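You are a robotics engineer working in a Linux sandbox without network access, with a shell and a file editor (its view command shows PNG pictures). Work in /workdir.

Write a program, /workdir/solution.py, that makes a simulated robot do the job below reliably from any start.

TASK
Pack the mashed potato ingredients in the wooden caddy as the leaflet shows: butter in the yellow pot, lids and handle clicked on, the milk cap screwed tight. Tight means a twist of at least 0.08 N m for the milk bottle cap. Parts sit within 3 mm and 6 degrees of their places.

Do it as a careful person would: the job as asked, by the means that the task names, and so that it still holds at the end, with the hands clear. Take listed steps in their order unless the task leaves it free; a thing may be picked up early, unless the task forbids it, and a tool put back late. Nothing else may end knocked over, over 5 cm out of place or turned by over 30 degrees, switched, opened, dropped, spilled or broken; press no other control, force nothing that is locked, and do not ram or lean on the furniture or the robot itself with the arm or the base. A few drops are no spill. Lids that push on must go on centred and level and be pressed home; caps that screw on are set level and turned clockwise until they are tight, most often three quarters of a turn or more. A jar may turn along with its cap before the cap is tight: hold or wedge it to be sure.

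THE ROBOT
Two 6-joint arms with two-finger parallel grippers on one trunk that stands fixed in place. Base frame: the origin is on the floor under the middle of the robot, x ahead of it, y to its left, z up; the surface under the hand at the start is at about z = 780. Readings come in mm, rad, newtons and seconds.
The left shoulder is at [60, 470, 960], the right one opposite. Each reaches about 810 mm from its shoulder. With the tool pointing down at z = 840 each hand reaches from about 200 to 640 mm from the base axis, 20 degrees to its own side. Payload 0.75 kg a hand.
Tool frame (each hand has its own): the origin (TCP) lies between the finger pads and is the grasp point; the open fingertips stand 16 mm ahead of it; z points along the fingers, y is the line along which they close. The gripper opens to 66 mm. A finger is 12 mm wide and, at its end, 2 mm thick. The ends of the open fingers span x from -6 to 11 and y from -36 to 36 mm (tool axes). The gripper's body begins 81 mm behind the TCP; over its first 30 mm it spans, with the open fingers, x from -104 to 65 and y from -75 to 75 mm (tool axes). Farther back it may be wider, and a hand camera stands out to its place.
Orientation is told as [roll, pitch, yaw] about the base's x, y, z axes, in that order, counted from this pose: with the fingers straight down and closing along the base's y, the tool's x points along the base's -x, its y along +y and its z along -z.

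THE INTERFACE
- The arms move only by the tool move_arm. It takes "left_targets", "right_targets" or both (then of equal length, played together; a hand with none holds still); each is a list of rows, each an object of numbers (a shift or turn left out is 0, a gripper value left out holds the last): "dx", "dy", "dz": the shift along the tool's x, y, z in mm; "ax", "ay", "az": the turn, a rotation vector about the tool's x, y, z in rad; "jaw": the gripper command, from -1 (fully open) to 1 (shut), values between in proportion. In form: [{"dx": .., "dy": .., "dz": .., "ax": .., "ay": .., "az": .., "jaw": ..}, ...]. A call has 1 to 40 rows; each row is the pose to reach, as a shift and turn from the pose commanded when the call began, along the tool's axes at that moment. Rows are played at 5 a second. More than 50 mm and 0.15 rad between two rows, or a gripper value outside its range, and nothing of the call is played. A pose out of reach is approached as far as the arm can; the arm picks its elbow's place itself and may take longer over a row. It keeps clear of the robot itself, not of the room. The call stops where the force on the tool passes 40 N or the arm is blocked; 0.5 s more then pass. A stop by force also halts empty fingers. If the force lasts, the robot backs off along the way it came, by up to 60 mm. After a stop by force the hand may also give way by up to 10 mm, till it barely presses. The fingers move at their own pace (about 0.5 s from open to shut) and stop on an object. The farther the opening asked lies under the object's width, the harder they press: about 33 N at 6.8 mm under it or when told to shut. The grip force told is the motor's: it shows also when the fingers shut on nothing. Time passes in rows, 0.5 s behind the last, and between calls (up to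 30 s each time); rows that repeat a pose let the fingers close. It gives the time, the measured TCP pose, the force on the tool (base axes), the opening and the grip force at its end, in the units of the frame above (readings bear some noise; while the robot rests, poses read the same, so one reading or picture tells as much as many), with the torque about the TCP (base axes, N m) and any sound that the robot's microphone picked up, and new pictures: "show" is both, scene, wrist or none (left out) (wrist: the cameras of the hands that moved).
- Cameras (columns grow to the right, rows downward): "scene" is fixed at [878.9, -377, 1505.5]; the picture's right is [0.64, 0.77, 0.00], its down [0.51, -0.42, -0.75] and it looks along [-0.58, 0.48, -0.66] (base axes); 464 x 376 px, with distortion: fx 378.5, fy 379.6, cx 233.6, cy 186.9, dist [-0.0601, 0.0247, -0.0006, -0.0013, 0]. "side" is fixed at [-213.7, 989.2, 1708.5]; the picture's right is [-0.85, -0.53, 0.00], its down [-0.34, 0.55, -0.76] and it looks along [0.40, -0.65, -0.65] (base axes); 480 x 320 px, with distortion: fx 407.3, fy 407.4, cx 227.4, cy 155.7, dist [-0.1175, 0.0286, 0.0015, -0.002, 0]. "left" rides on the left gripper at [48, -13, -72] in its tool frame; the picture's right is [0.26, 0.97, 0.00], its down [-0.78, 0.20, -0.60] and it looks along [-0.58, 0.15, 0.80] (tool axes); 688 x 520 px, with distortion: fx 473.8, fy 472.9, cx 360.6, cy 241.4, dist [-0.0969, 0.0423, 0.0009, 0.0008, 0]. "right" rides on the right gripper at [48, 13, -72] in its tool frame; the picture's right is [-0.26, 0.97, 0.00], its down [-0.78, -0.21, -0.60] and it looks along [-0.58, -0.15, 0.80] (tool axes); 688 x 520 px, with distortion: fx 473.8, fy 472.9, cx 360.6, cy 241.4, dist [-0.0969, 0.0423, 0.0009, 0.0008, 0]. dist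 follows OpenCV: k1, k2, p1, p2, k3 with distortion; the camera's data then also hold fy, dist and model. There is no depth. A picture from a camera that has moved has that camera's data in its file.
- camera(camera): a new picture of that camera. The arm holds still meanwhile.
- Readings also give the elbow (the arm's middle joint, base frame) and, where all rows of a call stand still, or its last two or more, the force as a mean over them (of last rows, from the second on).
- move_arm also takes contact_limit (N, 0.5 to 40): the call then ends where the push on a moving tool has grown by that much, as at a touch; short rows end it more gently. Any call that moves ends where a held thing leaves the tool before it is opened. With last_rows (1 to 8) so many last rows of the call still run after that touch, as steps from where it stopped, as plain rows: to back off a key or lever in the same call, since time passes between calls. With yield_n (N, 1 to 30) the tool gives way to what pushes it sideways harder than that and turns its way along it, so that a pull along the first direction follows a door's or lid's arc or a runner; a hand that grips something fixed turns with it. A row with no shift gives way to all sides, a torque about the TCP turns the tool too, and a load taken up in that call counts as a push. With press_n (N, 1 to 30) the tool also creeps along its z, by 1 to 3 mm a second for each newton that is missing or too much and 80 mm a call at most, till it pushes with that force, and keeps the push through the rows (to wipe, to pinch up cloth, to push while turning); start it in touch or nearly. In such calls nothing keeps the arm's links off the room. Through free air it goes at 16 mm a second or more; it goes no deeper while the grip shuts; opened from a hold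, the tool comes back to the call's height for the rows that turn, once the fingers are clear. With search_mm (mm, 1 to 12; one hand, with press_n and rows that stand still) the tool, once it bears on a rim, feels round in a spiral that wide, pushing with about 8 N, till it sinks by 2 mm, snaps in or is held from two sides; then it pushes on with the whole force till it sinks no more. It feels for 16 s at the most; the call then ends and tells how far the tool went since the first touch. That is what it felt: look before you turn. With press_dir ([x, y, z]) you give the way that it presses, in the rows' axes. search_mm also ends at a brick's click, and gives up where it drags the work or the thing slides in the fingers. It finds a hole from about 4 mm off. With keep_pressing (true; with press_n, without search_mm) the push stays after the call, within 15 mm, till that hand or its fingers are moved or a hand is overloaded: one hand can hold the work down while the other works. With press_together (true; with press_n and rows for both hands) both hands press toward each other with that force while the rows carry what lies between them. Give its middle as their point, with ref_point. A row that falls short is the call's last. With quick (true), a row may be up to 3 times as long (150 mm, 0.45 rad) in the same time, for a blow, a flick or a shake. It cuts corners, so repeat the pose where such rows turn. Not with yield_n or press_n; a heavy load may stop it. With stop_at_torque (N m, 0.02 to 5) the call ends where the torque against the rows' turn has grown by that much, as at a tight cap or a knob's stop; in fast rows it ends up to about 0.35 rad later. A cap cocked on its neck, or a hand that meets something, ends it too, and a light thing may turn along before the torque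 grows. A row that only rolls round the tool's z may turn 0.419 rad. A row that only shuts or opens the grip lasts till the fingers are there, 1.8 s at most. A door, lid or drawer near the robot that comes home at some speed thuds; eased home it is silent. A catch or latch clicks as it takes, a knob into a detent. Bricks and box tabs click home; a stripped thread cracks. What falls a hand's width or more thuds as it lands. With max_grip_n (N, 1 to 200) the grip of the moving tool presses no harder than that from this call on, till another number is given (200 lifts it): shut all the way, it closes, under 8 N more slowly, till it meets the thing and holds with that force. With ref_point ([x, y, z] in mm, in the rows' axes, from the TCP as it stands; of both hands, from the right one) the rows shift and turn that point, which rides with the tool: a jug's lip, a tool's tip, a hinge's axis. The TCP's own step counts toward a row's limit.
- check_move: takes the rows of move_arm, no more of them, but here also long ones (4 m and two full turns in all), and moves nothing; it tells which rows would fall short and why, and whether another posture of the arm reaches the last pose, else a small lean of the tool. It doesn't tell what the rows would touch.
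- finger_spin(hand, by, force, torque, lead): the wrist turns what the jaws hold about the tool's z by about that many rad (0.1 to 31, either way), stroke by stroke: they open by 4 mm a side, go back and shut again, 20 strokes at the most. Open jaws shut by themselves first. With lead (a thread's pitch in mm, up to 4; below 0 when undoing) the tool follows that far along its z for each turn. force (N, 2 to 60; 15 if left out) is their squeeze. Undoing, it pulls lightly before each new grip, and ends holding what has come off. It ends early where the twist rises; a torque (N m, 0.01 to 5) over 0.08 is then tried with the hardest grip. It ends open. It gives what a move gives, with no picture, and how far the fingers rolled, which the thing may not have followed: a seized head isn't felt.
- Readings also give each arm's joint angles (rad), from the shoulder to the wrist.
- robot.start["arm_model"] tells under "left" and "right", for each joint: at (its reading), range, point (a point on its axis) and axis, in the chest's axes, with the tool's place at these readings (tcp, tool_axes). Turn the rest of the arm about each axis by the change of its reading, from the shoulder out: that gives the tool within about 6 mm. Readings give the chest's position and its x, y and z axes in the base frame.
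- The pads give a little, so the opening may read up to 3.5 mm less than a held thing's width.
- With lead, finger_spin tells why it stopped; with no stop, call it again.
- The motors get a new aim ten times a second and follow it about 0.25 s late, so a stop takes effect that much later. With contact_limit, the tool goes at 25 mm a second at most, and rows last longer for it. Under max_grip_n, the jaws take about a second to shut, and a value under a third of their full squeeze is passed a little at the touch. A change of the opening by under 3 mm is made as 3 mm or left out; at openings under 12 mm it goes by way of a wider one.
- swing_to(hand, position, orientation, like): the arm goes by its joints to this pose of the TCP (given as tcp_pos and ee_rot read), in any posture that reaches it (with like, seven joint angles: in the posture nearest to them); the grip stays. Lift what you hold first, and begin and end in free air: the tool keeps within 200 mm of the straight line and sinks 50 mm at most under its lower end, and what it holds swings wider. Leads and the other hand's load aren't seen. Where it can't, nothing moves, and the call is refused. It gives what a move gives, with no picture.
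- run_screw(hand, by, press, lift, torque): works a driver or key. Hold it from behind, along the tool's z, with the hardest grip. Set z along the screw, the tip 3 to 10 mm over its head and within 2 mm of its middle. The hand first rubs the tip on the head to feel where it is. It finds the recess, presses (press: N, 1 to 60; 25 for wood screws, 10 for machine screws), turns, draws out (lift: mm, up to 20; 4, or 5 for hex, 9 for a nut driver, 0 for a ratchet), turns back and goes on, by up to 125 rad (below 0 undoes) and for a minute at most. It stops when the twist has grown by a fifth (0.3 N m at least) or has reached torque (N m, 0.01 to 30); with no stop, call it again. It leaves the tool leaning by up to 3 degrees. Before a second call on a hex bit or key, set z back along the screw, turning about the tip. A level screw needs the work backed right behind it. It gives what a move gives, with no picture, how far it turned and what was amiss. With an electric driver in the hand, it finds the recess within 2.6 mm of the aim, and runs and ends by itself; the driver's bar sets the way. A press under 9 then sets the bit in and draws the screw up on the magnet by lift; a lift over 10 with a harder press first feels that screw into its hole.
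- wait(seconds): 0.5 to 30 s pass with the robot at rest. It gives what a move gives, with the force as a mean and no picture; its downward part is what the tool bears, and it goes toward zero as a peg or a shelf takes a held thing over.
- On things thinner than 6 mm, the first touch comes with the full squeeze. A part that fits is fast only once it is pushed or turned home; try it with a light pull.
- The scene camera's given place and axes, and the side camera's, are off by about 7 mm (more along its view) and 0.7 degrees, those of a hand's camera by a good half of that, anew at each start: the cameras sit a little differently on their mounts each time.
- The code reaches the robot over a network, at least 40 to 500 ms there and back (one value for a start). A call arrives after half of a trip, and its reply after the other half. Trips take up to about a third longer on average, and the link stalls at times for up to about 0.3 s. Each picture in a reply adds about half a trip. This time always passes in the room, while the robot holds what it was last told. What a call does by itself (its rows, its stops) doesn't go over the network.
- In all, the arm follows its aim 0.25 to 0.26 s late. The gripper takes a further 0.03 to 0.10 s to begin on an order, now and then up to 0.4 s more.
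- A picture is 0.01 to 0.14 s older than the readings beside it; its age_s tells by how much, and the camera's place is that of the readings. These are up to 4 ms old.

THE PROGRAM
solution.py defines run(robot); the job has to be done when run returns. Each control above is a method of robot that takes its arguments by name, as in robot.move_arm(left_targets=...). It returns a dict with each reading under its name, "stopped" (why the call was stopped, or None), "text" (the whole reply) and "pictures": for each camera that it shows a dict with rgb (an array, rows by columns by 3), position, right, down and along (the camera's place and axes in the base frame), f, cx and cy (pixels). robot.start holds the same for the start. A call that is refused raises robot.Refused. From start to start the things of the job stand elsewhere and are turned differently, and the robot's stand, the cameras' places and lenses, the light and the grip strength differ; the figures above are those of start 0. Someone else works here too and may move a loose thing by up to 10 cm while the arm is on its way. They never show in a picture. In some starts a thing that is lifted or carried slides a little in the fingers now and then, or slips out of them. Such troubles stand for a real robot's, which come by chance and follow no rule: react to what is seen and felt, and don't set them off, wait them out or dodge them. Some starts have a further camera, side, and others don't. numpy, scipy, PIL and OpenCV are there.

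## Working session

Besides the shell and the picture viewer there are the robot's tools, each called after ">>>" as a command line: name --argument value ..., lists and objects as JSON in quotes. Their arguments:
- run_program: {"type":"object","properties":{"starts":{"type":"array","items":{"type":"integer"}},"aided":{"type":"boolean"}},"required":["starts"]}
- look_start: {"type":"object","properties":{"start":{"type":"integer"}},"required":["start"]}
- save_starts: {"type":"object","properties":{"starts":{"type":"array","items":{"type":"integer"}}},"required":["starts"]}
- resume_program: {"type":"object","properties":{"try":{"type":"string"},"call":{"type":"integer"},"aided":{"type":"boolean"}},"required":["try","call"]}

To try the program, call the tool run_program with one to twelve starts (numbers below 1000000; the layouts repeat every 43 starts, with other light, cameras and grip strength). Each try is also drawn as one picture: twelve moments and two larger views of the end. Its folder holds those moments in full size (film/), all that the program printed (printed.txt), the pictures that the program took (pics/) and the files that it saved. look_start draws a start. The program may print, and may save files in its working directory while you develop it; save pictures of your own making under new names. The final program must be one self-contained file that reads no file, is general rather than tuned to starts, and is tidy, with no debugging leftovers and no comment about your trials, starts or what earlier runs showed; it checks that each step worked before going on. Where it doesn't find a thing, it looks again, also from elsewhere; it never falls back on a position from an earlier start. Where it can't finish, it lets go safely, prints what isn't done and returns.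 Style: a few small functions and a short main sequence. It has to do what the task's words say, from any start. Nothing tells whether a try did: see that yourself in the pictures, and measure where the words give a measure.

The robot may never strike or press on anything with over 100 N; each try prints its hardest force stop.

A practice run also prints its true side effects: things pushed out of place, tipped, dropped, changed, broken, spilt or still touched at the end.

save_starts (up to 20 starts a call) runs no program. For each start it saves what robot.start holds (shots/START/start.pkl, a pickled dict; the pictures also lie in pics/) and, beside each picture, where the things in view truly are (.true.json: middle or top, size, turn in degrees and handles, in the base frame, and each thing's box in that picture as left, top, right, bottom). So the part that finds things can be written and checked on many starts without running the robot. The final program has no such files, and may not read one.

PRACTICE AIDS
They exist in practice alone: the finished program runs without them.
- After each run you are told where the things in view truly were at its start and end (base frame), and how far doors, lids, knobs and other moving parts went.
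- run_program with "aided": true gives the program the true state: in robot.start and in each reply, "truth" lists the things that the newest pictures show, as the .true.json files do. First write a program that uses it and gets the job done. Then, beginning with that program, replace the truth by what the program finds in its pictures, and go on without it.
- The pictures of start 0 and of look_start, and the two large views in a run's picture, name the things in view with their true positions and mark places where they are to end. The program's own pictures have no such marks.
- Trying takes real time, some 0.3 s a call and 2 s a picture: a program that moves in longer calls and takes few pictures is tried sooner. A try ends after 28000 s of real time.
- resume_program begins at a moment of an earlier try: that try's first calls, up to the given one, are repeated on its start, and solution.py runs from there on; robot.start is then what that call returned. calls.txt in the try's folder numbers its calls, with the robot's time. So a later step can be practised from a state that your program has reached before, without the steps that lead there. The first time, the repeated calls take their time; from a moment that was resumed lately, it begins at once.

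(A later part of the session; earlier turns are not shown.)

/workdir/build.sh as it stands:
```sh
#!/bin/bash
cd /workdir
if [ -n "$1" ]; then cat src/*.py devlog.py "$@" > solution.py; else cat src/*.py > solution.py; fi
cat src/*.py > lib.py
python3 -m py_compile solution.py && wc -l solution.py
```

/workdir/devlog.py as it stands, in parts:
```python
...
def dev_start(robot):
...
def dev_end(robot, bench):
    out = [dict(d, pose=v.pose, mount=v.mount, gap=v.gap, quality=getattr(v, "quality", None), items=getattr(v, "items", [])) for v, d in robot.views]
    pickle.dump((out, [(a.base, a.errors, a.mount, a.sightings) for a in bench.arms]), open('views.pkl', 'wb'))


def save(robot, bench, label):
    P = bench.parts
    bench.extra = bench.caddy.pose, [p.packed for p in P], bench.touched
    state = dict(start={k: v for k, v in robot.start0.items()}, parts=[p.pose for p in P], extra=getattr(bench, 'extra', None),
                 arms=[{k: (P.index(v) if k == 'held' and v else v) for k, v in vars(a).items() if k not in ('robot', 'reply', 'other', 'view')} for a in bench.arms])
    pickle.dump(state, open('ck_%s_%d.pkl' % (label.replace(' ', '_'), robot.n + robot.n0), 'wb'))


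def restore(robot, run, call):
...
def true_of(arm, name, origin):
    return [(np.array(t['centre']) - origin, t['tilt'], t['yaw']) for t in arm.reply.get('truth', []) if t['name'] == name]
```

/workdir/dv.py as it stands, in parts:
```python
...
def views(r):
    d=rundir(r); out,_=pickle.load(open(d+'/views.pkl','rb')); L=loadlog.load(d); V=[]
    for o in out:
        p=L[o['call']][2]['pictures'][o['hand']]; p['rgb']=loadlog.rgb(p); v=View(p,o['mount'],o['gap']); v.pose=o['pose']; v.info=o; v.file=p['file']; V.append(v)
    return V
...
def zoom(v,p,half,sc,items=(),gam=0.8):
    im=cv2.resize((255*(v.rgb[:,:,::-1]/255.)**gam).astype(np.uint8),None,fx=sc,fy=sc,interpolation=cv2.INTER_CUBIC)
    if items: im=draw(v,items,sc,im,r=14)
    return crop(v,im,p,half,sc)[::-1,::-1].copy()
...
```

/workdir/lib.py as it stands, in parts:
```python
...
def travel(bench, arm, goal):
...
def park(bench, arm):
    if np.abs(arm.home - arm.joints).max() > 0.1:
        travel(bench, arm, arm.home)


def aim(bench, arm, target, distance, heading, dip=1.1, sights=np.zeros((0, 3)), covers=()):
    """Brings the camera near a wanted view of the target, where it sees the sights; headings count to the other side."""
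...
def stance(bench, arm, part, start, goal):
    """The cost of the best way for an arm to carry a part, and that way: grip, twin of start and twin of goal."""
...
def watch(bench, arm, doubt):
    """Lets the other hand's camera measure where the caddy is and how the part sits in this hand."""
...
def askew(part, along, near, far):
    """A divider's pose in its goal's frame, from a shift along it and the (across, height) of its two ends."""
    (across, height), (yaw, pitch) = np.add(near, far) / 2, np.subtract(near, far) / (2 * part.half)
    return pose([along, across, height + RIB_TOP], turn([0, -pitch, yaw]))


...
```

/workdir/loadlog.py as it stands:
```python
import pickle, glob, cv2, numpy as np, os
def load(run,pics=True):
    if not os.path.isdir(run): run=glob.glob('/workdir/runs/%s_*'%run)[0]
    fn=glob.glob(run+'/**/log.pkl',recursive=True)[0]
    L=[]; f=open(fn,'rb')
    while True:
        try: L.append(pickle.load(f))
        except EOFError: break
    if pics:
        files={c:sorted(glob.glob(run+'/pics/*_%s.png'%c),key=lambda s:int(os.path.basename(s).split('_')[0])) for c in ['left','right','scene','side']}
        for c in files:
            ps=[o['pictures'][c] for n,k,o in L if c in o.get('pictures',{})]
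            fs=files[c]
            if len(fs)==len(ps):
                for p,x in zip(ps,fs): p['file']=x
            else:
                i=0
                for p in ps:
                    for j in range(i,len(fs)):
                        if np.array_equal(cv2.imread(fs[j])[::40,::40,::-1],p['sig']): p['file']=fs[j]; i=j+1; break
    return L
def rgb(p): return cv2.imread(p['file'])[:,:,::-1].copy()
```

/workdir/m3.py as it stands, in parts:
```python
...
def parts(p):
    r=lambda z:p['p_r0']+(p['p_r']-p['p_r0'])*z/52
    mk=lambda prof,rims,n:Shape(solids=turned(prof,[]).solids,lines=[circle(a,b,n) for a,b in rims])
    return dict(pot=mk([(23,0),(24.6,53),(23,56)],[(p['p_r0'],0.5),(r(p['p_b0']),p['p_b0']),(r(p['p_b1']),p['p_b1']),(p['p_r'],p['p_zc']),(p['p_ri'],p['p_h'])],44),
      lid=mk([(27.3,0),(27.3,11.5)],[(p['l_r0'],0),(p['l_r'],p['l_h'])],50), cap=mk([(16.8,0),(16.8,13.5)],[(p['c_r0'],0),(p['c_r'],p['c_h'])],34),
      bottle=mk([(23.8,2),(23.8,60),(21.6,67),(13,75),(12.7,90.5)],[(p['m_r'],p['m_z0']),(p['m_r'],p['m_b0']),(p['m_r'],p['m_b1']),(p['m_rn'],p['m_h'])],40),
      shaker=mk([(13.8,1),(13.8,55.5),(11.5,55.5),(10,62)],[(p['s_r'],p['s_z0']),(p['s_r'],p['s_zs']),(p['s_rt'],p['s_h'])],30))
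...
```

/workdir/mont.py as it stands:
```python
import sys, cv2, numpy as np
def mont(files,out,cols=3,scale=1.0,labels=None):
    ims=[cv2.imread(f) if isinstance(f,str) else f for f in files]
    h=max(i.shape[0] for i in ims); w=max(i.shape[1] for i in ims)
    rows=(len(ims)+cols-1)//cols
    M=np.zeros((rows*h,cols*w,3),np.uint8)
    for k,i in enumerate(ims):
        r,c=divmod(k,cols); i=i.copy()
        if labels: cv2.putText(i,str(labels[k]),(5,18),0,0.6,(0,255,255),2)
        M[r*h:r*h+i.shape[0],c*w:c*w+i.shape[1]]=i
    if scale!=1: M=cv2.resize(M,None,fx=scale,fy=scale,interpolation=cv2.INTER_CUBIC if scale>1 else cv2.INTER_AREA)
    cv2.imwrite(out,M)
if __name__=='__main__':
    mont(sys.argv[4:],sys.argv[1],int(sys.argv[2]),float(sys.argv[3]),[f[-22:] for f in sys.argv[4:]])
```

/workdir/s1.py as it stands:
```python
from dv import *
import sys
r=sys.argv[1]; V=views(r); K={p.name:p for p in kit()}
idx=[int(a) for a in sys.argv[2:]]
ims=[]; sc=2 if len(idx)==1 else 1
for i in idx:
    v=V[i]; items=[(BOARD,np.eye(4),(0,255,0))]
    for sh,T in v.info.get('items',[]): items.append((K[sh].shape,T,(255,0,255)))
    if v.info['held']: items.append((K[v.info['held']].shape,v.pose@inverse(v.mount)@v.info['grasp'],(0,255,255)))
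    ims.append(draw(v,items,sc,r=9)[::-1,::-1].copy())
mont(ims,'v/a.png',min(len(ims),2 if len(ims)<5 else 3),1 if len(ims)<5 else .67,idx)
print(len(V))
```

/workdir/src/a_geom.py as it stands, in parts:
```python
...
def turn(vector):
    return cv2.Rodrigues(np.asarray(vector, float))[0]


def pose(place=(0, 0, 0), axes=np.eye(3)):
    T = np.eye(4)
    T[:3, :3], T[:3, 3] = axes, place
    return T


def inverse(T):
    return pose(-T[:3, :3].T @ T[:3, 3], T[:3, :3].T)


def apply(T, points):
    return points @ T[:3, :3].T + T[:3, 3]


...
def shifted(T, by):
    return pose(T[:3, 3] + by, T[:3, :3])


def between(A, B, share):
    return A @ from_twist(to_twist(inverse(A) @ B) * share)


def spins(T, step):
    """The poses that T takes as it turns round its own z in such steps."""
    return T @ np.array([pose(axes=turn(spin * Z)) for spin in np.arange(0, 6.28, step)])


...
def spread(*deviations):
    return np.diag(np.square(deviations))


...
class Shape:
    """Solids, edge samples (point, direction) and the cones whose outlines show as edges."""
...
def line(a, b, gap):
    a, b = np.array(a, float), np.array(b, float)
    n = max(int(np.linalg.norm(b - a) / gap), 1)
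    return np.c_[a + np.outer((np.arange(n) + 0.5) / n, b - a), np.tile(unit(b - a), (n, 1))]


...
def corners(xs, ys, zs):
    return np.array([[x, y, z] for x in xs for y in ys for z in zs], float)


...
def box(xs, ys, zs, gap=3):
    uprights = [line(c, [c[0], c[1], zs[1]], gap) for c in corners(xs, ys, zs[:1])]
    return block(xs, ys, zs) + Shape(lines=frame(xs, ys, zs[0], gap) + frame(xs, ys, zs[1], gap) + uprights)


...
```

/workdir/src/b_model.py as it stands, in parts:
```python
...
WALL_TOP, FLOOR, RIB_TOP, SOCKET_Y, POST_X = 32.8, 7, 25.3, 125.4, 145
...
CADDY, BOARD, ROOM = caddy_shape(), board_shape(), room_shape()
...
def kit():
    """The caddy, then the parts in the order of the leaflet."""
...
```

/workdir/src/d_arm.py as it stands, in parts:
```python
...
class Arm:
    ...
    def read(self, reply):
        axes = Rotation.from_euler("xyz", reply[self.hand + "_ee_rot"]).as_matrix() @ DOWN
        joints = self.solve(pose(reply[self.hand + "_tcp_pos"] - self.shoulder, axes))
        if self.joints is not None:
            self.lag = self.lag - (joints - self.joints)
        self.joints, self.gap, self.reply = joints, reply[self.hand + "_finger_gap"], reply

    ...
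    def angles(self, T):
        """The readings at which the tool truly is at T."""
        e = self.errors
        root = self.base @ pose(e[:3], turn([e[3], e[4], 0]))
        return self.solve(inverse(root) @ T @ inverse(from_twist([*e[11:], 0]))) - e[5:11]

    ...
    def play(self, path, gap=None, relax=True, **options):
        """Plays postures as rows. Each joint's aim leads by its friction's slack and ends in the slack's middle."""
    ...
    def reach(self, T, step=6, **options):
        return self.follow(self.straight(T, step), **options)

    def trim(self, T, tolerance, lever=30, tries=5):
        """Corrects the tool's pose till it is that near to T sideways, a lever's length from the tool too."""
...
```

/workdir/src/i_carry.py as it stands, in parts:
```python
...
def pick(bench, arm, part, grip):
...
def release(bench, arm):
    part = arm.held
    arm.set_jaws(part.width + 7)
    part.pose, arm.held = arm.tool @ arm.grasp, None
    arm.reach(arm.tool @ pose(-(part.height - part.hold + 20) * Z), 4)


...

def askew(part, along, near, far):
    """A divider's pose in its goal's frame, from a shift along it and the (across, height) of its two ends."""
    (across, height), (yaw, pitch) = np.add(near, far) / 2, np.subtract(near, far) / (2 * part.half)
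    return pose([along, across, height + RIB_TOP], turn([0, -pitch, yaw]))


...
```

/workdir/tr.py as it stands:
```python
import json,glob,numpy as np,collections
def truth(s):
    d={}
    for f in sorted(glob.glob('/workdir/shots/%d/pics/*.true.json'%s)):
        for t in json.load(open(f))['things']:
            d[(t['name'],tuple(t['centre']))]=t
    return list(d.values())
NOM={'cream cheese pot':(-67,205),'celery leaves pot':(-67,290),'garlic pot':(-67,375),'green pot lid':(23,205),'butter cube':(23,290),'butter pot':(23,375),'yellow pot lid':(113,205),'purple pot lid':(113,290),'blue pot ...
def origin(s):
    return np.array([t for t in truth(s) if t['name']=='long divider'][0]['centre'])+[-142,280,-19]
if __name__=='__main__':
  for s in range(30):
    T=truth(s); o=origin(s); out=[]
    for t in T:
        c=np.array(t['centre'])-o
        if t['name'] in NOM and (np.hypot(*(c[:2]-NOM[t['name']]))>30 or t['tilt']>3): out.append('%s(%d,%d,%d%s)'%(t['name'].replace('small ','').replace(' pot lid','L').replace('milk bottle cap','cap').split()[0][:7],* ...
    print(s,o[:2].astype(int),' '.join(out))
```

```bash
cd /workdir && cat dv.py && cat runs/022_start6/printed.txt | head -80 && ls runs/022_start6 && python3 s1.py 022 -1
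```

```text
import pickle, glob, numpy as np, cv2
from lib import *
import loadlog
from mont import mont
np.set_printoptions(suppress=True,precision=2,linewidth=170)
def rundir(r): return glob.glob('/workdir/runs/%s*'%r)[0]
def draw(v,items,sc=2,im=None,hide=True,bodies=(),r=11):
    if im is None: im=cv2.resize((255*(v.rgb[:,:,::-1]/255.)**0.75).astype(np.uint8),None,fx=sc,fy=sc,interpolation=cv2.INTER_CUBIC)
    for it in items:
        shape,T=it[:2]; col=it[2] if len(it)>2 else (0,255,0)
        E=shape.edges(apply(inverse(T),v.pose[:3,3])); P=apply(T,E[:,:3])
        P=P[v.sees(P,[(shape,T)]+list(bodies))] if hide else P[v.frames(apply(inverse(v.pose),P))]
        for u in (v.pixels(apply(inverse(v.pose),P))+.5)*sc-.5:
            cv2.circle(im,tuple((u*16).round().astype(int)),r,col,-1,cv2.LINE_AA,4)
    return im
def crop(v,im,p,half,sc=2):
    u=((v.pixels(apply(inverse(v.pose),np.array([p],float)))[0]+.5)*sc).astype(int)
    im=cv2.copyMakeBorder(im,*[half+2000]*4,cv2.BORDER_CONSTANT)
    u=np.clip(u,-1990,3000)+2000
    return im[u[1]:u[1]+2*half,u[0]:u[0]+2*half]
def ray(v,uv):
    K=np.array([[v.focal[0],0,v.centre[0]],[0,v.focal[1],v.centre[1]],[0,0,1]])
    x=cv2.undistortPoints(np.array(uv,float).reshape(1,1,2),K,v.lens)[0,0]
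    return v.pose[:3,3],v.pose[:3,:3]@unit(np.array([*x,1]))
def onplane(v,uv,axis,val):
    o,d=ray(v,uv); return o+d*(val-o[axis])/d[axis]
def tri(obs):
    A=0;b=0
    for v,uv in obs:
        o,d=ray(v,uv); M=np.eye(3)-np.outer(d,d); A=A+M; b=b+M@o
    return np.linalg.solve(A,b)
def views(r):
    d=rundir(r); out,_=pickle.load(open(d+'/views.pkl','rb')); L=loadlog.load(d); V=[]
    for o in out:
        p=L[o['call']][2]['pictures'][o['hand']]; p['rgb']=loadlog.rgb(p); v=View(p,o['mount'],o['gap']); v.pose=o['pose']; v.info=o; v.file=p['file']; V.append(v)
    return V
def ortho(v,T,xr,yr,sc=4,step=10,gam=0.6):
    """rectify the picture on the plane z=0 of frame T, with a labelled grid"""
    xs=np.arange(xr[0],xr[1],1/sc); ys=np.arange(yr[1],yr[0],-1/sc)
    G=np.stack([*np.meshgrid(xs,ys),np.zeros((len(ys),len(xs)))],-1)
    uv=v.pixels(apply(inverse(v.pose)@T,G)).astype(np.float32)
    im=(255*(cv2.remap(v.rgb[:,:,::-1].copy(),uv,None,cv2.INTER_CUBIC)/255.)**gam).astype(np.uint8); o=im.copy()
    for x in range(int(np.ceil(xr[0]/step))*step,xr[1],step):
        u=int((x-xr[0])*sc); cv2.line(o,(u,0),(u,len(ys)),(255,255,0),1)
    for y in range(int(np.ceil(yr[0]/step))*step,yr[1],step):
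        u=int((yr[1]-y)*sc); cv2.line(o,(0,u),(len(xs),u),(255,255,0),1)
    im=cv2.addWeighted(im,.75,o,.25,0)
    for x in range(int(np.ceil(xr[0]/step))*step,xr[1],step): cv2.putText(im,str(x),(int((x-xr[0])*sc)-10,len(ys)-4),0,.38,(0,255,255),1)
    for y in range(int(np.ceil(yr[0]/step))*step,yr[1],step): cv2.putText(im,str(y),(1,int((yr[1]-y)*sc)+4),0,.38,(0,255,255),1)
    return im
def stack(v,p,half,sc):
    """crop around a world point, upright, returns image and mapping"""
    u=v.pixels(apply(inverse(v.pose),np.array([p],float)))[0]
    return u
def zoom(v,p,half,sc,items=(),gam=0.8):
    im=cv2.resize((255*(v.rgb[:,:,::-1]/255.)**gam).astype(np.uint8),None,fx=sc,fy=sc,interpolation=cv2.INTER_CUBIC)
    if items: im=draw(v,items,sc,im,r=14)
    return crop(v,im,p,half,sc)[::-1,::-1].copy()
def pfit(make,p,insts,widths=(4,3,2,1.5,1,1),verbose=True,dof=(0,1)):
    """make(p)->Shape; insts: list of [T,views,bodies]; fits p and the poses' dof"""
    keys=list(p); p=dict(p); p0=dict(p)
    for w in widths:
        n=len(keys); N=n+len(dof)*len(insts); H=np.eye(N)*0.05; g=np.zeros(N); sh=make(p); alt=[make({**p,k:p[k]+.01}) for k in keys]; ms=[]
        for i,(T,vs,bodies) in enumerate(insts):
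            for v in vs:
                eye=apply(inverse(T),v.pose[:3,3]); E=sh.edges(eye); seen=v.sees(apply(T,E[:,:3]),[(sh,T)]+bodies)
                if seen.sum()<5: continue
                own=inverse(v.pose)@T; uv,nr=v.outline(own,E[seen]); off,st=v.steps(uv,nr,int(2+1.8*w))
                mer=np.minimum(st/.1,1)**2*np.exp(-.5*(off/w)**2); k=np.arange(len(uv)),mer.argmax(1); r=off[k]; m=mer[k]; ms.append(m)
                J=np.zeros((len(uv),N))
                for j,s2 in enumerate(alt):
                    E2=s2.edges(eye)
                    if len(E2)==len(E): J[:,j]=((v.pixels(apply(own,E2[seen,:3]))-uv)*nr).sum(1)*100
                for j,d in enumerate(dof):
                    e=1e-2 if d<3 else 1e-4
                    J[:,n+i*len(dof)+j]=((v.pixels(apply(own@from_twist(np.eye(6)[d]*e),E[seen,:3]))-uv)*nr).sum(1)/e
                Wt=J.T*m/(w*w+2*r*r); H+=Wt@J; g+=Wt@r
        x=np.linalg.solve(H+np.eye(N)*.3,g)
        for j,k in enumerate(keys): p[k]+=x[j]
        for i,it in enumerate(insts):
            t=np.zeros(6); t[list(dof)]=x[n+i*len(dof):n+(i+1)*len(dof)]; it[0]=it[0]@from_twist(t)
    sd=np.sqrt(np.diag(np.linalg.inv(H)))
    if verbose: print(' '.join('%s=%.1f(%.1f)'%(k,p[k],sd[j]) for j,k in enumerate(keys)),'q=%.2f'%np.concatenate(ms).mean())
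    return p
import tr
NAMES={'butter pot':'yellow pot','celery leaves pot':'green pot','cream cheese pot':'blue pot','garlic pot':'purple pot','butter cube':'butter','yellow pot lid':'yellow lid','green pot lid':'green lid','blue pot lid':'blue lid','purple pot lid':'purple lid','small milk bottle':'milk bottle','milk bottle cap':'milk cap','salt shaker':'salt','pepper shaker':'pepper'}
def true_parts(s):
    o=tr.origin(s%43); return {NAMES[t['name']]:(np.array(t['centre'])-o,t['tilt'],t['yaw'],t['foot_top_z'][0]-792) for t in tr.truth(s%43) if t['name'] in NAMES}
SETS=[('011_start3',3)]+[('012_start%d'%s,s) for s in(0,4,9,15,16,20,22,27)]+[('009_start6',6),('009_start14',14)]
 pick long divider q 0.70 n 151 [-0.63  0.73 -0.44  0.01 -0.11  0.  ]
   gap 3.8 miss [-0.44 -0.82  0.34] [-0.34 -0.91  0.24  0.21 -0.05 -0.22]
   watch q 0.71 n 231 [-0.4  2.1 -0.   0.5  0.2 -0.8] caddy 0.78 296 [-0.9 -0.2 -0.9 -0.1  0.2 -0.1]
   ends [ 0.5 -3.   7.3] [ 0.5 -0.2  7.2]
      start miss [-0.5  0.6 -1.5  0.1  0.  -0.4]
   watch q 0.71 n 226 [ 0.2  0.1  0.7  0.6 -0.  -0.1] caddy 0.76 296 [ 0.1  0.1  0.4  0.   0.  -0.1]
   ends [-4.2  3.1 -5.9] [-3.6  0.5  9.7]
      start miss [-0.7  0.2  1.1  0.2 -0.  -0.1]
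   watch q 0.72 n 226 [ 1.1 -0.6  0.1  0.3 -2.8 -0.3] caddy 0.76 301 [ 0.4 -3.2  0.2 -0.  -0.   0.1]
   ends [-3.   0.6 -8.1] [-2.8  1.8  1.1]
      start miss [ 0.3 -0.3 -0.4  0.1  0.2 -0.1]
   watch q 0.73 n 224 [ 0.8 -0.2 -0.3 -0.2 -2.   0.4] caddy 0.76 301 [ 0.8 -0.2 -0.2  0.  -0.   0.2]
   ends [ 0.1  0.5 -8.8] [ 0.2  0.2 -2.4]
   down     [-0.2 -1.4 -2.  -0.1 -0.1 -0.1] F [-4. -5. -1.] gap 3.8 
   TRUE [(array([ 1., -4., 25.]), 0, -90.0)]
 pick left short divider q 0.76 n 105 [-1.49  0.57 -1.1  -0.11 -0.05 -0.09]
   gap 3.9 miss [ 0.22 -0.79  0.43] [ 0.9  -0.9   0.17  0.21  0.07  0.25]
   watch q 0.70 n 133 [ 1.5 -0.8  0.8 -0.4  0.9 -0.7] caddy 0.64 445 [ 1.4 -0.5 -0.  -0.1 -0.   0. ]
   ends [ 0.1 -0.5 22.8] [ 0.1  1.1 20.9]
      start miss [ 0.4  0.2 -0.3  0.1 -0.  -0.2]
   watch q 0.69 n 133 [-0.2 -0.3 -0.1  0.2  0.5 -0.3] caddy 0.65 440 [ 0.3 -0.2  0.2  0.  -0.2  0. ]
   ends [ 0.3  0.2 11.1] [ 0.3  1.  10.5]
      start miss [ 0.5 -0.9 -1.5 -0.3  0.1  0.1]
   watch q 0.68 n 123 [ 0.1 -0.2  0.1 -0.5 -0.5  0.4] caddy 0.62 437 [-0.5 -0.1  0.1  0.1  0.  -0. ]
   ends [-0.5 -1.   1.2] [-0.5 -1.9  1.9]
      start miss [ 0.1  0.5  0.4  0.1 -0.  -0.1]
   watch q 0.67 n 128 [-0.2  0.2 -0.7  0.1  1.3  0.1] caddy 0.62 434 [ 0.4  0.3  0.   0.  -0.1  0.1]
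   ends [-1.3 -1.1 -0.9] [-0.8 -2.6 10.6]
      start miss [ 0.7 -0.2 -0.9 -0.  -0.1 -0. ]
   watch q 0.67 n 126 [-0.4  0.  -0.8 -0.1  1.3  0.1] caddy 0.64 435 [-0.3 -0.6 -0.  -0.  -0.   0.3]
   ends [-3.6 -2.8 -1. ] [-3.1 -1.7 10.9]
      start miss [-0.3 -0.3 -0.4 -0.1  0.  -0.3]
   watch q 0.64 n 132 [-0.5  0.1 -0.5  0.1  0.9  0.2] caddy 0.63 433 [-0.2 -0.1  0.  -0.   0.1  0. ]
   ends [-1.8 -0.2 -1.2] [-1.2 -2.1 11.8]
      start miss [ 0.1 -0.4 -1.   0.1  0.1 -0.1]
   watch q 0.65 n 126 [-0.3 -0.5 -0.5 -0.3  1.  -0.1] caddy 0.63 435 [ 0.6  0.5 -0.4 -0.  -0.1  0.2]
   ends [-3.6 -1.1 -0.7] [-3.   1.8 11. ]
      start miss [-1.2  0.1 -0.1  0.3  0.  -0. ]
   watch q 0.62 n 132 [-0.3  0.1 -0.4  0.3  0.5 -0.1] caddy 0.65 431 [-0.   0.1 -0.1  0.   0.   0. ]
   ends [-2.2 -1.  -0.8] [-1.5 -2.4 12.9]
      start miss [ 0.4  0.5 -1.7  0.1 -0.1 -0. ]
   watch q 0.63 n 131 [-0.2  0.1 -0.2  0.1  0.6  0.1] caddy 0.64 431 [-0.2 -0.1  0.1 -0.   0.   0.1]
   ends [-3.5 -2.7 -0.9] [-2.8 -1.7 12.8]
      start miss [-0.3 -1.  -2.  -0.   0.   0. ]
   watch q 0.65 n 134 [-0.4 -0.1 -0.1 -0.1  0.6 -0. ] caddy 0.64 434 [-0.1 -0.  -0.2 -0.   0.   0. ]
   ends [-1.7  0.6 -0.8] [-1.1  0.1 12.2]
      start miss [-0.2  0.5  0.3  0.  -0.1 -0.2]
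calls.txt
ck_above_left_short_divider_118.pkl
ck_above_long_divider_81.pkl
ck_done_long_divider_97.pkl
film
film.png
log.pkl
moves.pkl
pics
printed.txt
solution.py
views.pkl
16
```

View /workdir/start0/pics/000_scene.png

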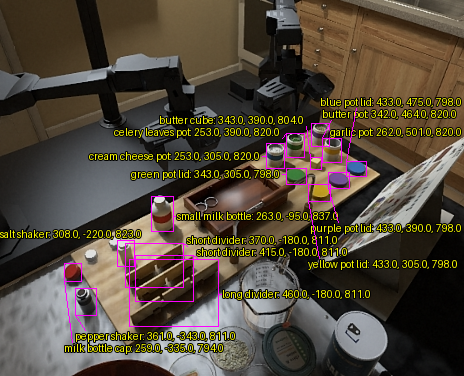

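View /workdir/v/a.png

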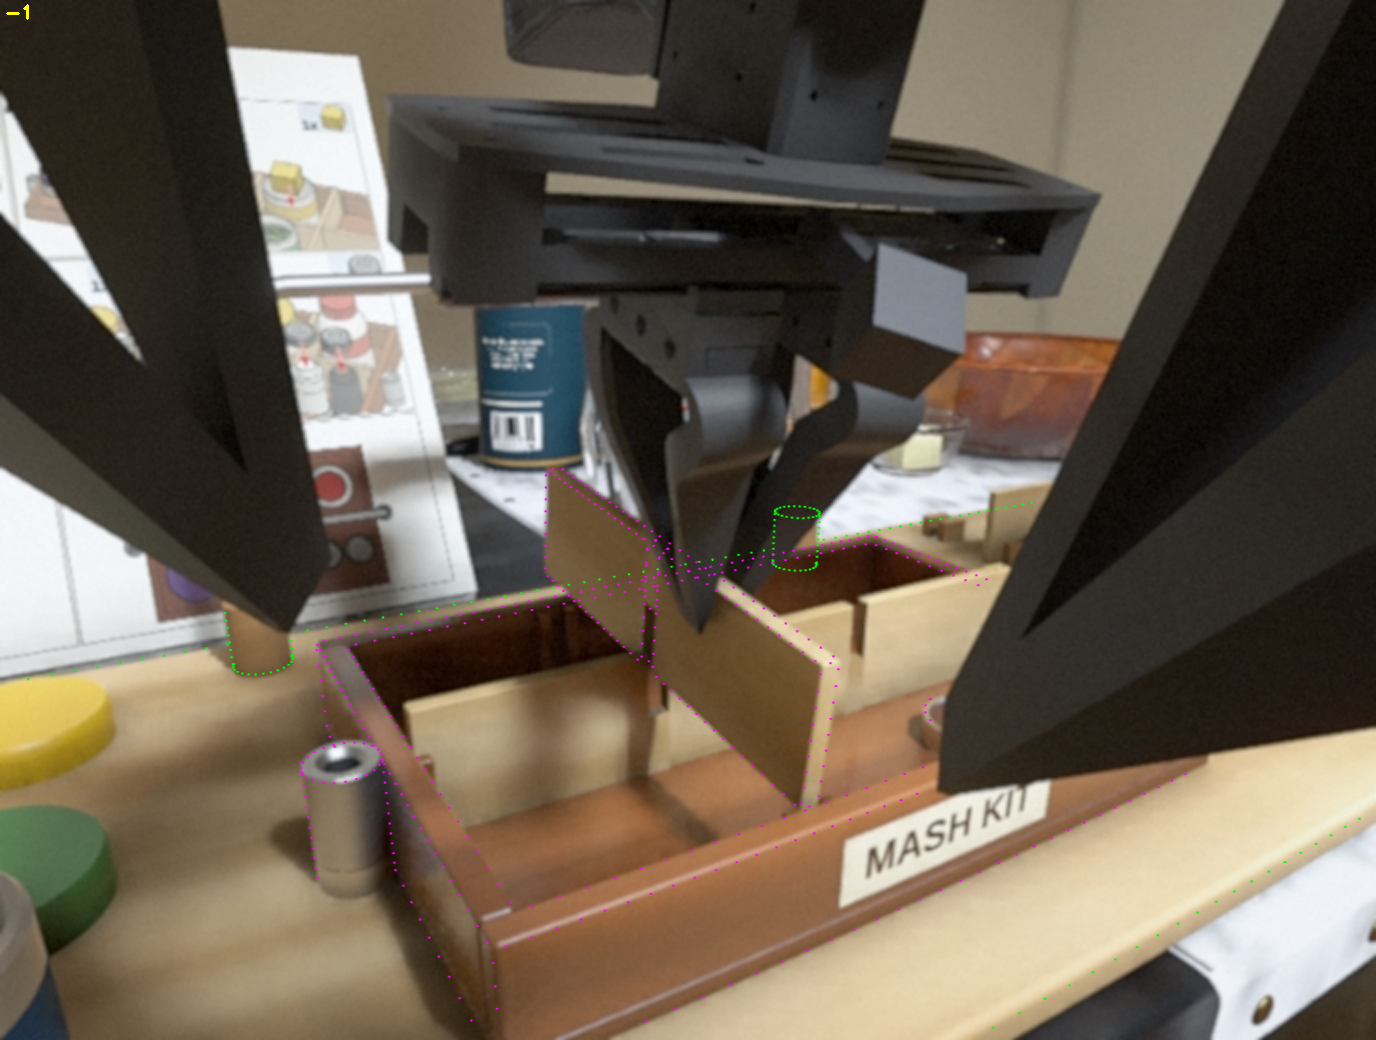

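```bash
cd /workdir && cat > z1.py <<'E'
from dv import *
import sys
V=views('022'); K={p.name:p for p in kit()}
ims=[]
for i in (-1,7,6):
    v=V[i]; it=dict(v.info['items']); C=it['caddy']
    items=[(K['left short divider'].shape,it['left short divider'],(255,0,255)),(K['long divider'].shape,C@K['long divider'].place,(0,255,0))]
    for p in ([0,37,42],[-71,37,33],[71,37,33]):
        ims.append(zoom(v,apply(C,np.array(p,float)),200,6,items))
mont(ims,'v/a.png',3,1,None)
E
python3 z1.py; cat mont.py
```

```text
import sys, cv2, numpy as np
def mont(files,out,cols=3,scale=1.0,labels=None):
    ims=[cv2.imread(f) if isinstance(f,str) else f for f in files]
    h=max(i.shape[0] for i in ims); w=max(i.shape[1] for i in ims)
    rows=(len(ims)+cols-1)//cols
    M=np.zeros((rows*h,cols*w,3),np.uint8)
    for k,i in enumerate(ims):
        r,c=divmod(k,cols); i=i.copy()
        if labels: cv2.putText(i,str(labels[k]),(5,18),0,0.6,(0,255,255),2)
        M[r*h:r*h+i.shape[0],c*w:c*w+i.shape[1]]=i
    if scale!=1: M=cv2.resize(M,None,fx=scale,fy=scale,interpolation=cv2.INTER_CUBIC if scale>1 else cv2.INTER_AREA)
    cv2.imwrite(out,M)
if __name__=='__main__':
    mont(sys.argv[4:],sys.argv[1],int(sys.argv[2]),float(sys.argv[3]),[f[-22:] for f in sys.argv[4:]])
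```

View /workdir/v/a.png

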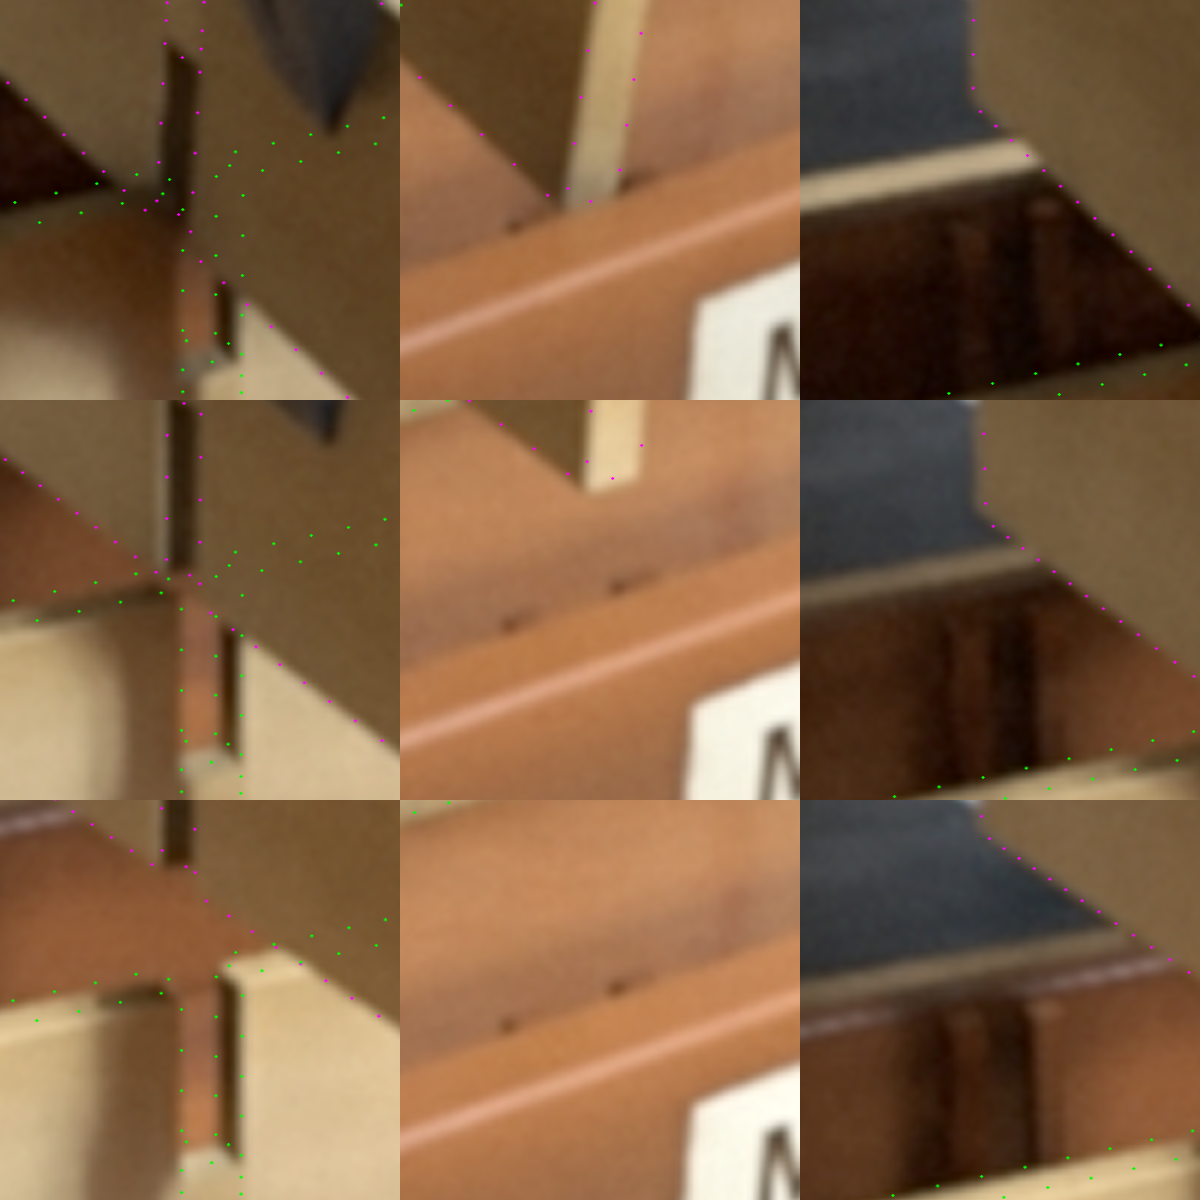

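```bash
cd /workdir && cat > z1.py <<'E'
from dv import *
import sys
V=views('022'); K={p.name:p for p in kit()}
ims=[]
for i in range(7,16):
    v=V[i]; it=dict(v.info['items']); C=it['caddy']
    ribs=box((-71.3,-67.3),(40.25,43.25),(7,29.5),1)+box((-71.3,-67.3),(30.75,33.75),(7,29.5),1)
    items=[(K['left short divider'].shape,it['left short divider'],(255,0,255)),(CADDY+Shape(lines=[line([-71.3,20,32.8],[-71.3,55,32.8],2)]),C,(0,255,0))]
    ims.append(zoom(v,apply(C,np.array([-71,37,33.],float)),190,8,items,gam=0.9))
mont(ims,'v/a.png',3,1,None)
E
python3 z1.py
```

```text
(no output)
```

View /workdir/v/a.png

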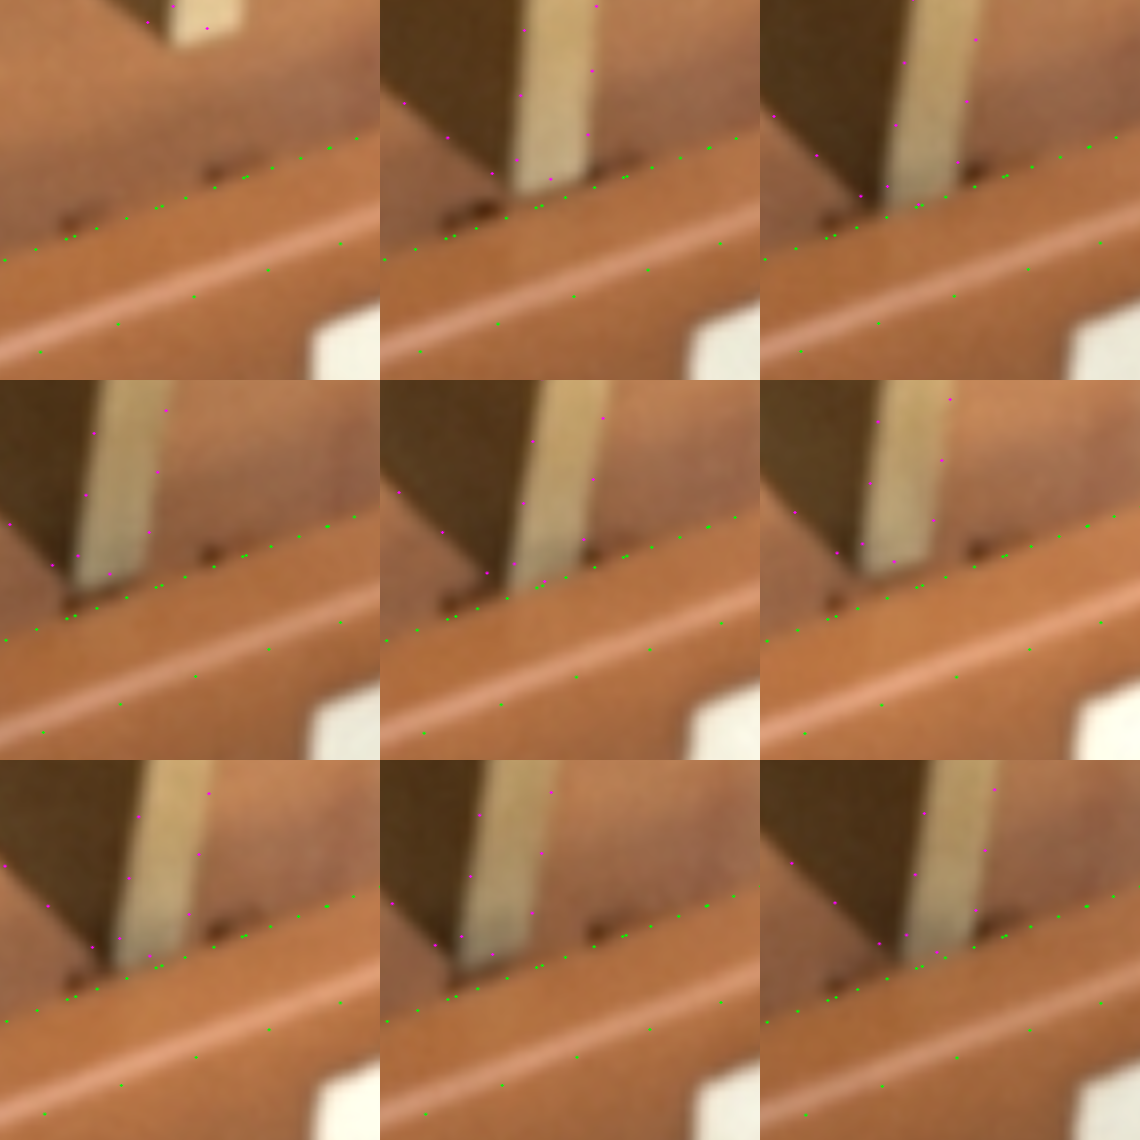

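```bash
cd /workdir
cat > t_b.py <<'E'


def ends_now(arm, part):
    goal = min(spins(part.goal, np.pi), key=lambda T: T[:3, 0] @ (T - arm.base)[:3, 3])
    now = inverse(goal) @ arm.tool @ arm.grasp
    flip = pose(axes=turn(np.pi * (now[0, 0] < 0) * Z))
    e = apply(now @ flip, np.outer([part.half, -part.half], X)) - [[part.half, 0, RIB_TOP], [-part.half, 0, RIB_TOP]]
    return goal, flip, e


def run(robot):
    robot = dev_start(robot); bench = restore(robot, '022', 118)
    try:
        arm = bench.arms[1]; part = arm.held
        def go(stop, n=0, **k):
            goal, flip, e = ends_now(arm, part)
            T = goal @ askew(part, *stop) @ flip @ inverse(arm.grasp)
            if n: arm.play([arm.angles(between(go.last, T, s)) for s in np.linspace(0, 1, n + 1)[1:]], relax=False)
            else: arm.reach(T, 3); arm.trim(T, 1.0, 60, 3)
            go.last = T
            e = ends_now(arm, part)[2]
            print(stop, np.round(e[0], 1), np.round(e[1], 1), 'F', np.round(arm.reply['right_force']))
        W = lambda: watch(bench, arm, spread(1.5, 1, 1.5, 0.015, 0.04, 0.012))
        W(); go((0, (0, 17), (0, 17))); W()
        for k in range(6):
            s = 2.5 * (-1) ** k
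            go((s / 2, (s, 14 - 2 * k), (s, 14 - 2 * k)), 5)
        bench.touched = True; W()
        go((-0.8, (0, 3), (0, 8))); W()
        for k in range(9):
            s = 3 * (-1) ** k
            go((-0.8, (s, 1 - 1.2 * k), (s / 3, 6 - 1.2 * k)), 6)
        W(); print(np.round(ends_now(arm, part)[2], 1))
        save(robot, bench, 'x')
    finally:
        dev_end(robot, bench)
E
./build.sh t_b.py
```

```text
1381 solution.py
```

>>> resume_program --try "022_start6" --call 118 --aided true

```text
start 6: the program ran to its end; ended at 374 s after 25 calls; force stops 0; side effects: caddy cross1 is still touched; picture: runs/023_start6/film.png
truly, at the start (base frame, mm): long divider middle [560.0, -330.0, 811.0], turned -90.0 degrees; short divider middle [515.0, -330.0, 811.0], turned -90.0 degrees; short divider middle [470.0, -330.0, 811.0], turned -90.0 degrees; garlic pot middle [344.0, 320.0, 820.0], turned -33.0 degrees; celery leaves pot middle [353.0, 240.0, 820.0], turned -90.0 degrees; cream cheese pot middle [353.0, 155.0, 820.0], turned -90.0 degrees; butter pot middle [455.0, 351.0, 820.0], turned 156.0 degrees; butter cube middle [443.0, 240.0, 804.0], turned -78.0 degrees; small milk bottle middle [363.0, -245.0, 837.0], turned -90.0 degrees; salt shaker middle [408.0, -370.0, 823.0], turned -90.0 degrees; pepper shaker middle [408.0, -432.0, 823.0], turned -90.0 degrees; purple pot lid middle [533.0, 240.0, 798.0], turned -90.0 degrees; green pot lid middle [443.0, 155.0, 798.0], turned -90.0 degrees; blue pot lid middle [533.0, 325.0, 798.0], turned -90.0 degrees; yellow pot lid middle [533.0, 155.0, 798.0], turned -90.0 degrees; milk bottle cap middle [348.0, -315.0, 799.0], turned -90.0 degrees
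truly, at the end (base frame, mm): long divider middle [418.0, -50.0, 817.0], turned -89.0 degrees; short divider middle [515.0, -330.0, 811.0], turned -90.0 degrees; short divider middle [418.0, -14.0, 841.0], turned -180.0 degrees; garlic pot middle [344.0, 320.0, 820.0], turned -33.0 degrees; celery leaves pot middle [353.0, 240.0, 820.0], turned -90.0 degrees; cream cheese pot middle [353.0, 155.0, 820.0], turned -90.0 degrees; butter pot middle [455.0, 351.0, 820.0], turned 156.0 degrees; butter cube middle [443.0, 240.0, 804.0], turned -78.0 degrees; small milk bottle middle [363.0, -245.0, 837.0], turned -90.0 degrees; salt shaker middle [408.0, -370.0, 823.0], turned -90.0 degrees; pepper shaker middle [408.0, -432.0, 823.0], turned -90.0 degrees; purple pot lid middle [533.0, 240.0, 798.0], turned -90.0 degrees; green pot lid middle [443.0, 155.0, 798.0], turned -90.0 degrees; blue pot lid middle [533.0, 325.0, 798.0], turned -90.0 degrees; yellow pot lid middle [533.0, 155.0, 798.0], turned -90.0 degrees; milk bottle cap middle [348.0, -315.0, 799.0], turned -90.0 degrees
   watch q 0.69 n 133 [ 1.3 -1.   1.  -0.3  0.9 -0.7] caddy 0.64 445 [ 1.2 -0.7  0.2 -0.1 -0.1  0. ]
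(0, (0, 17), (0, 17)) [ 0.3  0.6 16.3] [ 0.3  0.5 15.8] F [ 1.  1. -0.]
   watch q 0.68 n 133 [ 0.5 -0.2  0.  -0.1 -0.   0.1] caddy 0.65 440 [ 0.5  0.2  0.1  0.  -0.1  0.1]
(1.25, (2.5, 14), (2.5, 14)) [ 0.2  1.5 14.3] [ 0.2  2.4 14.3] F [ 5.  8. -1.]
(-1.25, (-2.5, 12), (-2.5, 12)) [-0.7 -2.9 14.2] [-0.7 -3.8 14.5] F [-4. -7. -1.]
(1.25, (2.5, 10), (2.5, 10)) [1.  2.6 7.7] [1.  2.9 8.6] F [ 6.  9. -1.]
(-1.25, (-2.5, 8), (-2.5, 8)) [-1.5 -0.8  9.8] [-1.5 -1.7  9.2] F [-4. -6. -1.]
(1.25, (2.5, 6), (2.5, 6)) [1.  2.3 4.4] [1.  3.4 4.7] F [ 5.  7. -1.]
(-1.25, (-2.5, 4), (-2.5, 4)) [-0.9 -1.6  5.3] [-0.9 -2.2  4.7] F [-4. -8.  0.]
   watch q 0.67 n 127 [ 0.3 -0.2 -0.2 -0.4 -0.5  0.1] caddy 0.64 442 [ 0.5  1.9 -0.5  0.1 -0.  -0. ]
(-0.8, (0, 3), (0, 8)) [0.2 0.9 3.2] [0.3 0.1 7.7] F [-2. -4. -2.]
   watch q 0.65 n 129 [ 0.1  0.2 -0.3  0.1  0.   0.1] caddy 0.61 445 [-0.4  0.8  0.2  0.1  0.   0.1]
(-0.8, (3, 1.0), (1.0, 6.0)) [-2.7  2.1  1.7] [-2.5  0.3  7.2] F [ 0.  1. -2.]
(-0.8, (-3, -0.19999999999999996), (-1.0, 4.8)) [-1.5 -2.   0.7] [-1.3  1.1  6.4] F [-4. -7. -0.]
(-0.8, (3, -1.4), (1.0, 3.6)) [-0.7  1.1 -2. ] [-0.6 -1.8  3.6] F [ 6.  9. -1.]
(-0.8, (-3, -2.5999999999999996), (-1.0, 2.4000000000000004)) [-1.4 -0.  -3.6] [-1.3  0.7  1.3] F [-4. -8.  1.]
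(-0.8, (3, -3.8), (1.0, 1.2000000000000002)) [-0.   0.4 -4.4] [ 0.1 -0.3  0.5] F [ 5.  9. -1.]
(-0.8, (-3, -5.0), (-1.0, 0.0)) [-1.9 -0.4 -4.1] [-1.8  0.9  0.8] F [-4. -7. -1.]
(-0.8, (3, -6.199999999999999), (1.0, -1.1999999999999993)) [ 0.4  0.8 -6.4] [ 0.4 -0.8 -1.9] F [ 4.  8. -2.]
(-0.8, (-3, -7.4), (-1.0, -2.4000000000000004)) [-2.6 -0.3 -6.5] [-2.5  0.3 -0.6] F [-4. -8.  1.]
(-0.8, (3, -8.6), (1.0, -3.5999999999999996)) [-1.8  0.5 -6.3] [-1.7  0.  -1. ] F [5. 8. 1.]
   watch q 0.70 n 117 [ 0.2 -0.2  0.7 -0.4 -0.4  0. ] caddy 0.64 438 [-0.9  1.3  0.3 -0.3  0.   0.2]
[[-3.   2.1 -6.3]
 [-2.8  2.1 -0. ]]
```

```bash
cd /workdir && python3 - <<'E'
s=open('src/i_carry.py').read()
i=s.index('def askew')
s=s[:i]+'''def askew(part, along, near_across, near_height, far_across, far_height):
    """A long part's pose in its goal's frame, from a shift along it and the places of its two ends."""
    yaw, pitch = np.array([near_across - far_across, near_height - far_height]) / (2 * part.half)
    return pose([along, (near_across + far_across) / 2, (near_height + far_height) / 2], turn([0, -pitch, yaw]))


def rub(bench, arm, place, start, end, sway):
    """Lowers the held part slowly while it sways, so that it drops into the opening it meets."""
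    tool = lambda numbers: place(*numbers) @ inverse(arm.grasp)
    arm.reach(tool(start), 3)
    arm.trim(tool(start), 1.5, 60, 2)
    shares = np.linspace(0, 1, 36)[1:, None]
    rows = start + shares * np.subtract(end, start) + np.sin(7 * np.pi * shares) * sway
    arm.play([arm.angles(tool(numbers)) for numbers in rows])
    bench.touched = True


def slot_in(bench, arm, part):
    """Works a divider into its grooves: over the crossing, then one end after the other, then down."""
    for attempt in range(12):
        watch(bench, arm, spread(1.5, 1, 1.5, 0.015, 0.04, 0.012))
        goal = min(spins(part.goal, np.pi), key=lambda T: T[:3, 0] @ (T - arm.base)[:3, 3])
        now = inverse(goal) @ arm.tool @ arm.grasp
        flip = pose(axes=turn(np.pi * (now[0, 0] < 0) * Z))
        ends = apply(now @ flip, np.outer([part.half, 0, -part.half], X))
        near, middle, far = ends[:, 2]
        print('   ends', np.round(ends[0] - [part.half, 0, 0], 1), np.round(ends[2] - [-part.half, 0, 0], 1))
        if max(near, far) < 2.5:
            return True
        if not part.slots[0] and middle > 34:
            moves = (0, 0, 41, 0, 41), (0, 0, 30, 0, 30), (1.2, 2.5, 0, 2.5, 0)
        elif near > 21:
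            moves = (-1, 0, 26, 0, 32), (-1, 0, 16, 0, 28), (0, 3.5, 0, -1.5, 0)
        elif far > 21:
            moves = (1.5, 0, 18, 0, 28), (2, 0, 17, 0, 16), (0, 0, 0, 3.5, 0)
        else:
            moves = (0, 0, middle, 0, middle), (0, 0, -5, 0, -5), (0, 1.5, 0, 1.5, 0)
        rub(bench, arm, lambda *numbers: goal @ askew(part, *numbers) @ flip, *moves)
    return False
'''
open('src/i_carry.py','w').write(s)
E
cat > t_b.py <<'E'


def run(robot):
    robot = dev_start(robot); bench = restore(robot, '013', 67)
    try:
        arm = bench.arms[1]; eye = bench.arms[0]
        for part in bench.parts[:3]:
            park(bench, eye)
            grip, part.pose, goal = stance(bench, arm, part, part.pose, part.goal)[1]
            pick(bench, arm, part, grip)
            travel(bench, arm, arm.angles(shifted(goal, (part.depth + 8) * Z) @ inverse(arm.grasp)))
            sights = apply(shifted(goal, 25 * Z), corners(np.linspace(-part.half, part.half, 7), [0], [0, 19, 38]))
            aim(bench, eye, goal[:3, 3] + 25 * Z, 270, 0.9 if part.slots[0] else 0.5, 0.85, sights)
            save(robot, bench, 'above ' + part.name)
            if not slot_in(bench, arm, part): break
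            goal = min(spins(part.goal, np.pi), key=lambda T: np.abs(T - arm.tool @ arm.grasp).sum())
            release(bench, arm); part.packed = True; part.pose = goal
            print('   TRUE', true_of(arm, part.name.replace('left ', '').replace('right ', ''), [418, -50, 792]))
            save(robot, bench, 'done ' + part.name)
    finally:
        dev_end(robot, bench)
E
./build.sh t_b.py
```

```text
1373 solution.py
```

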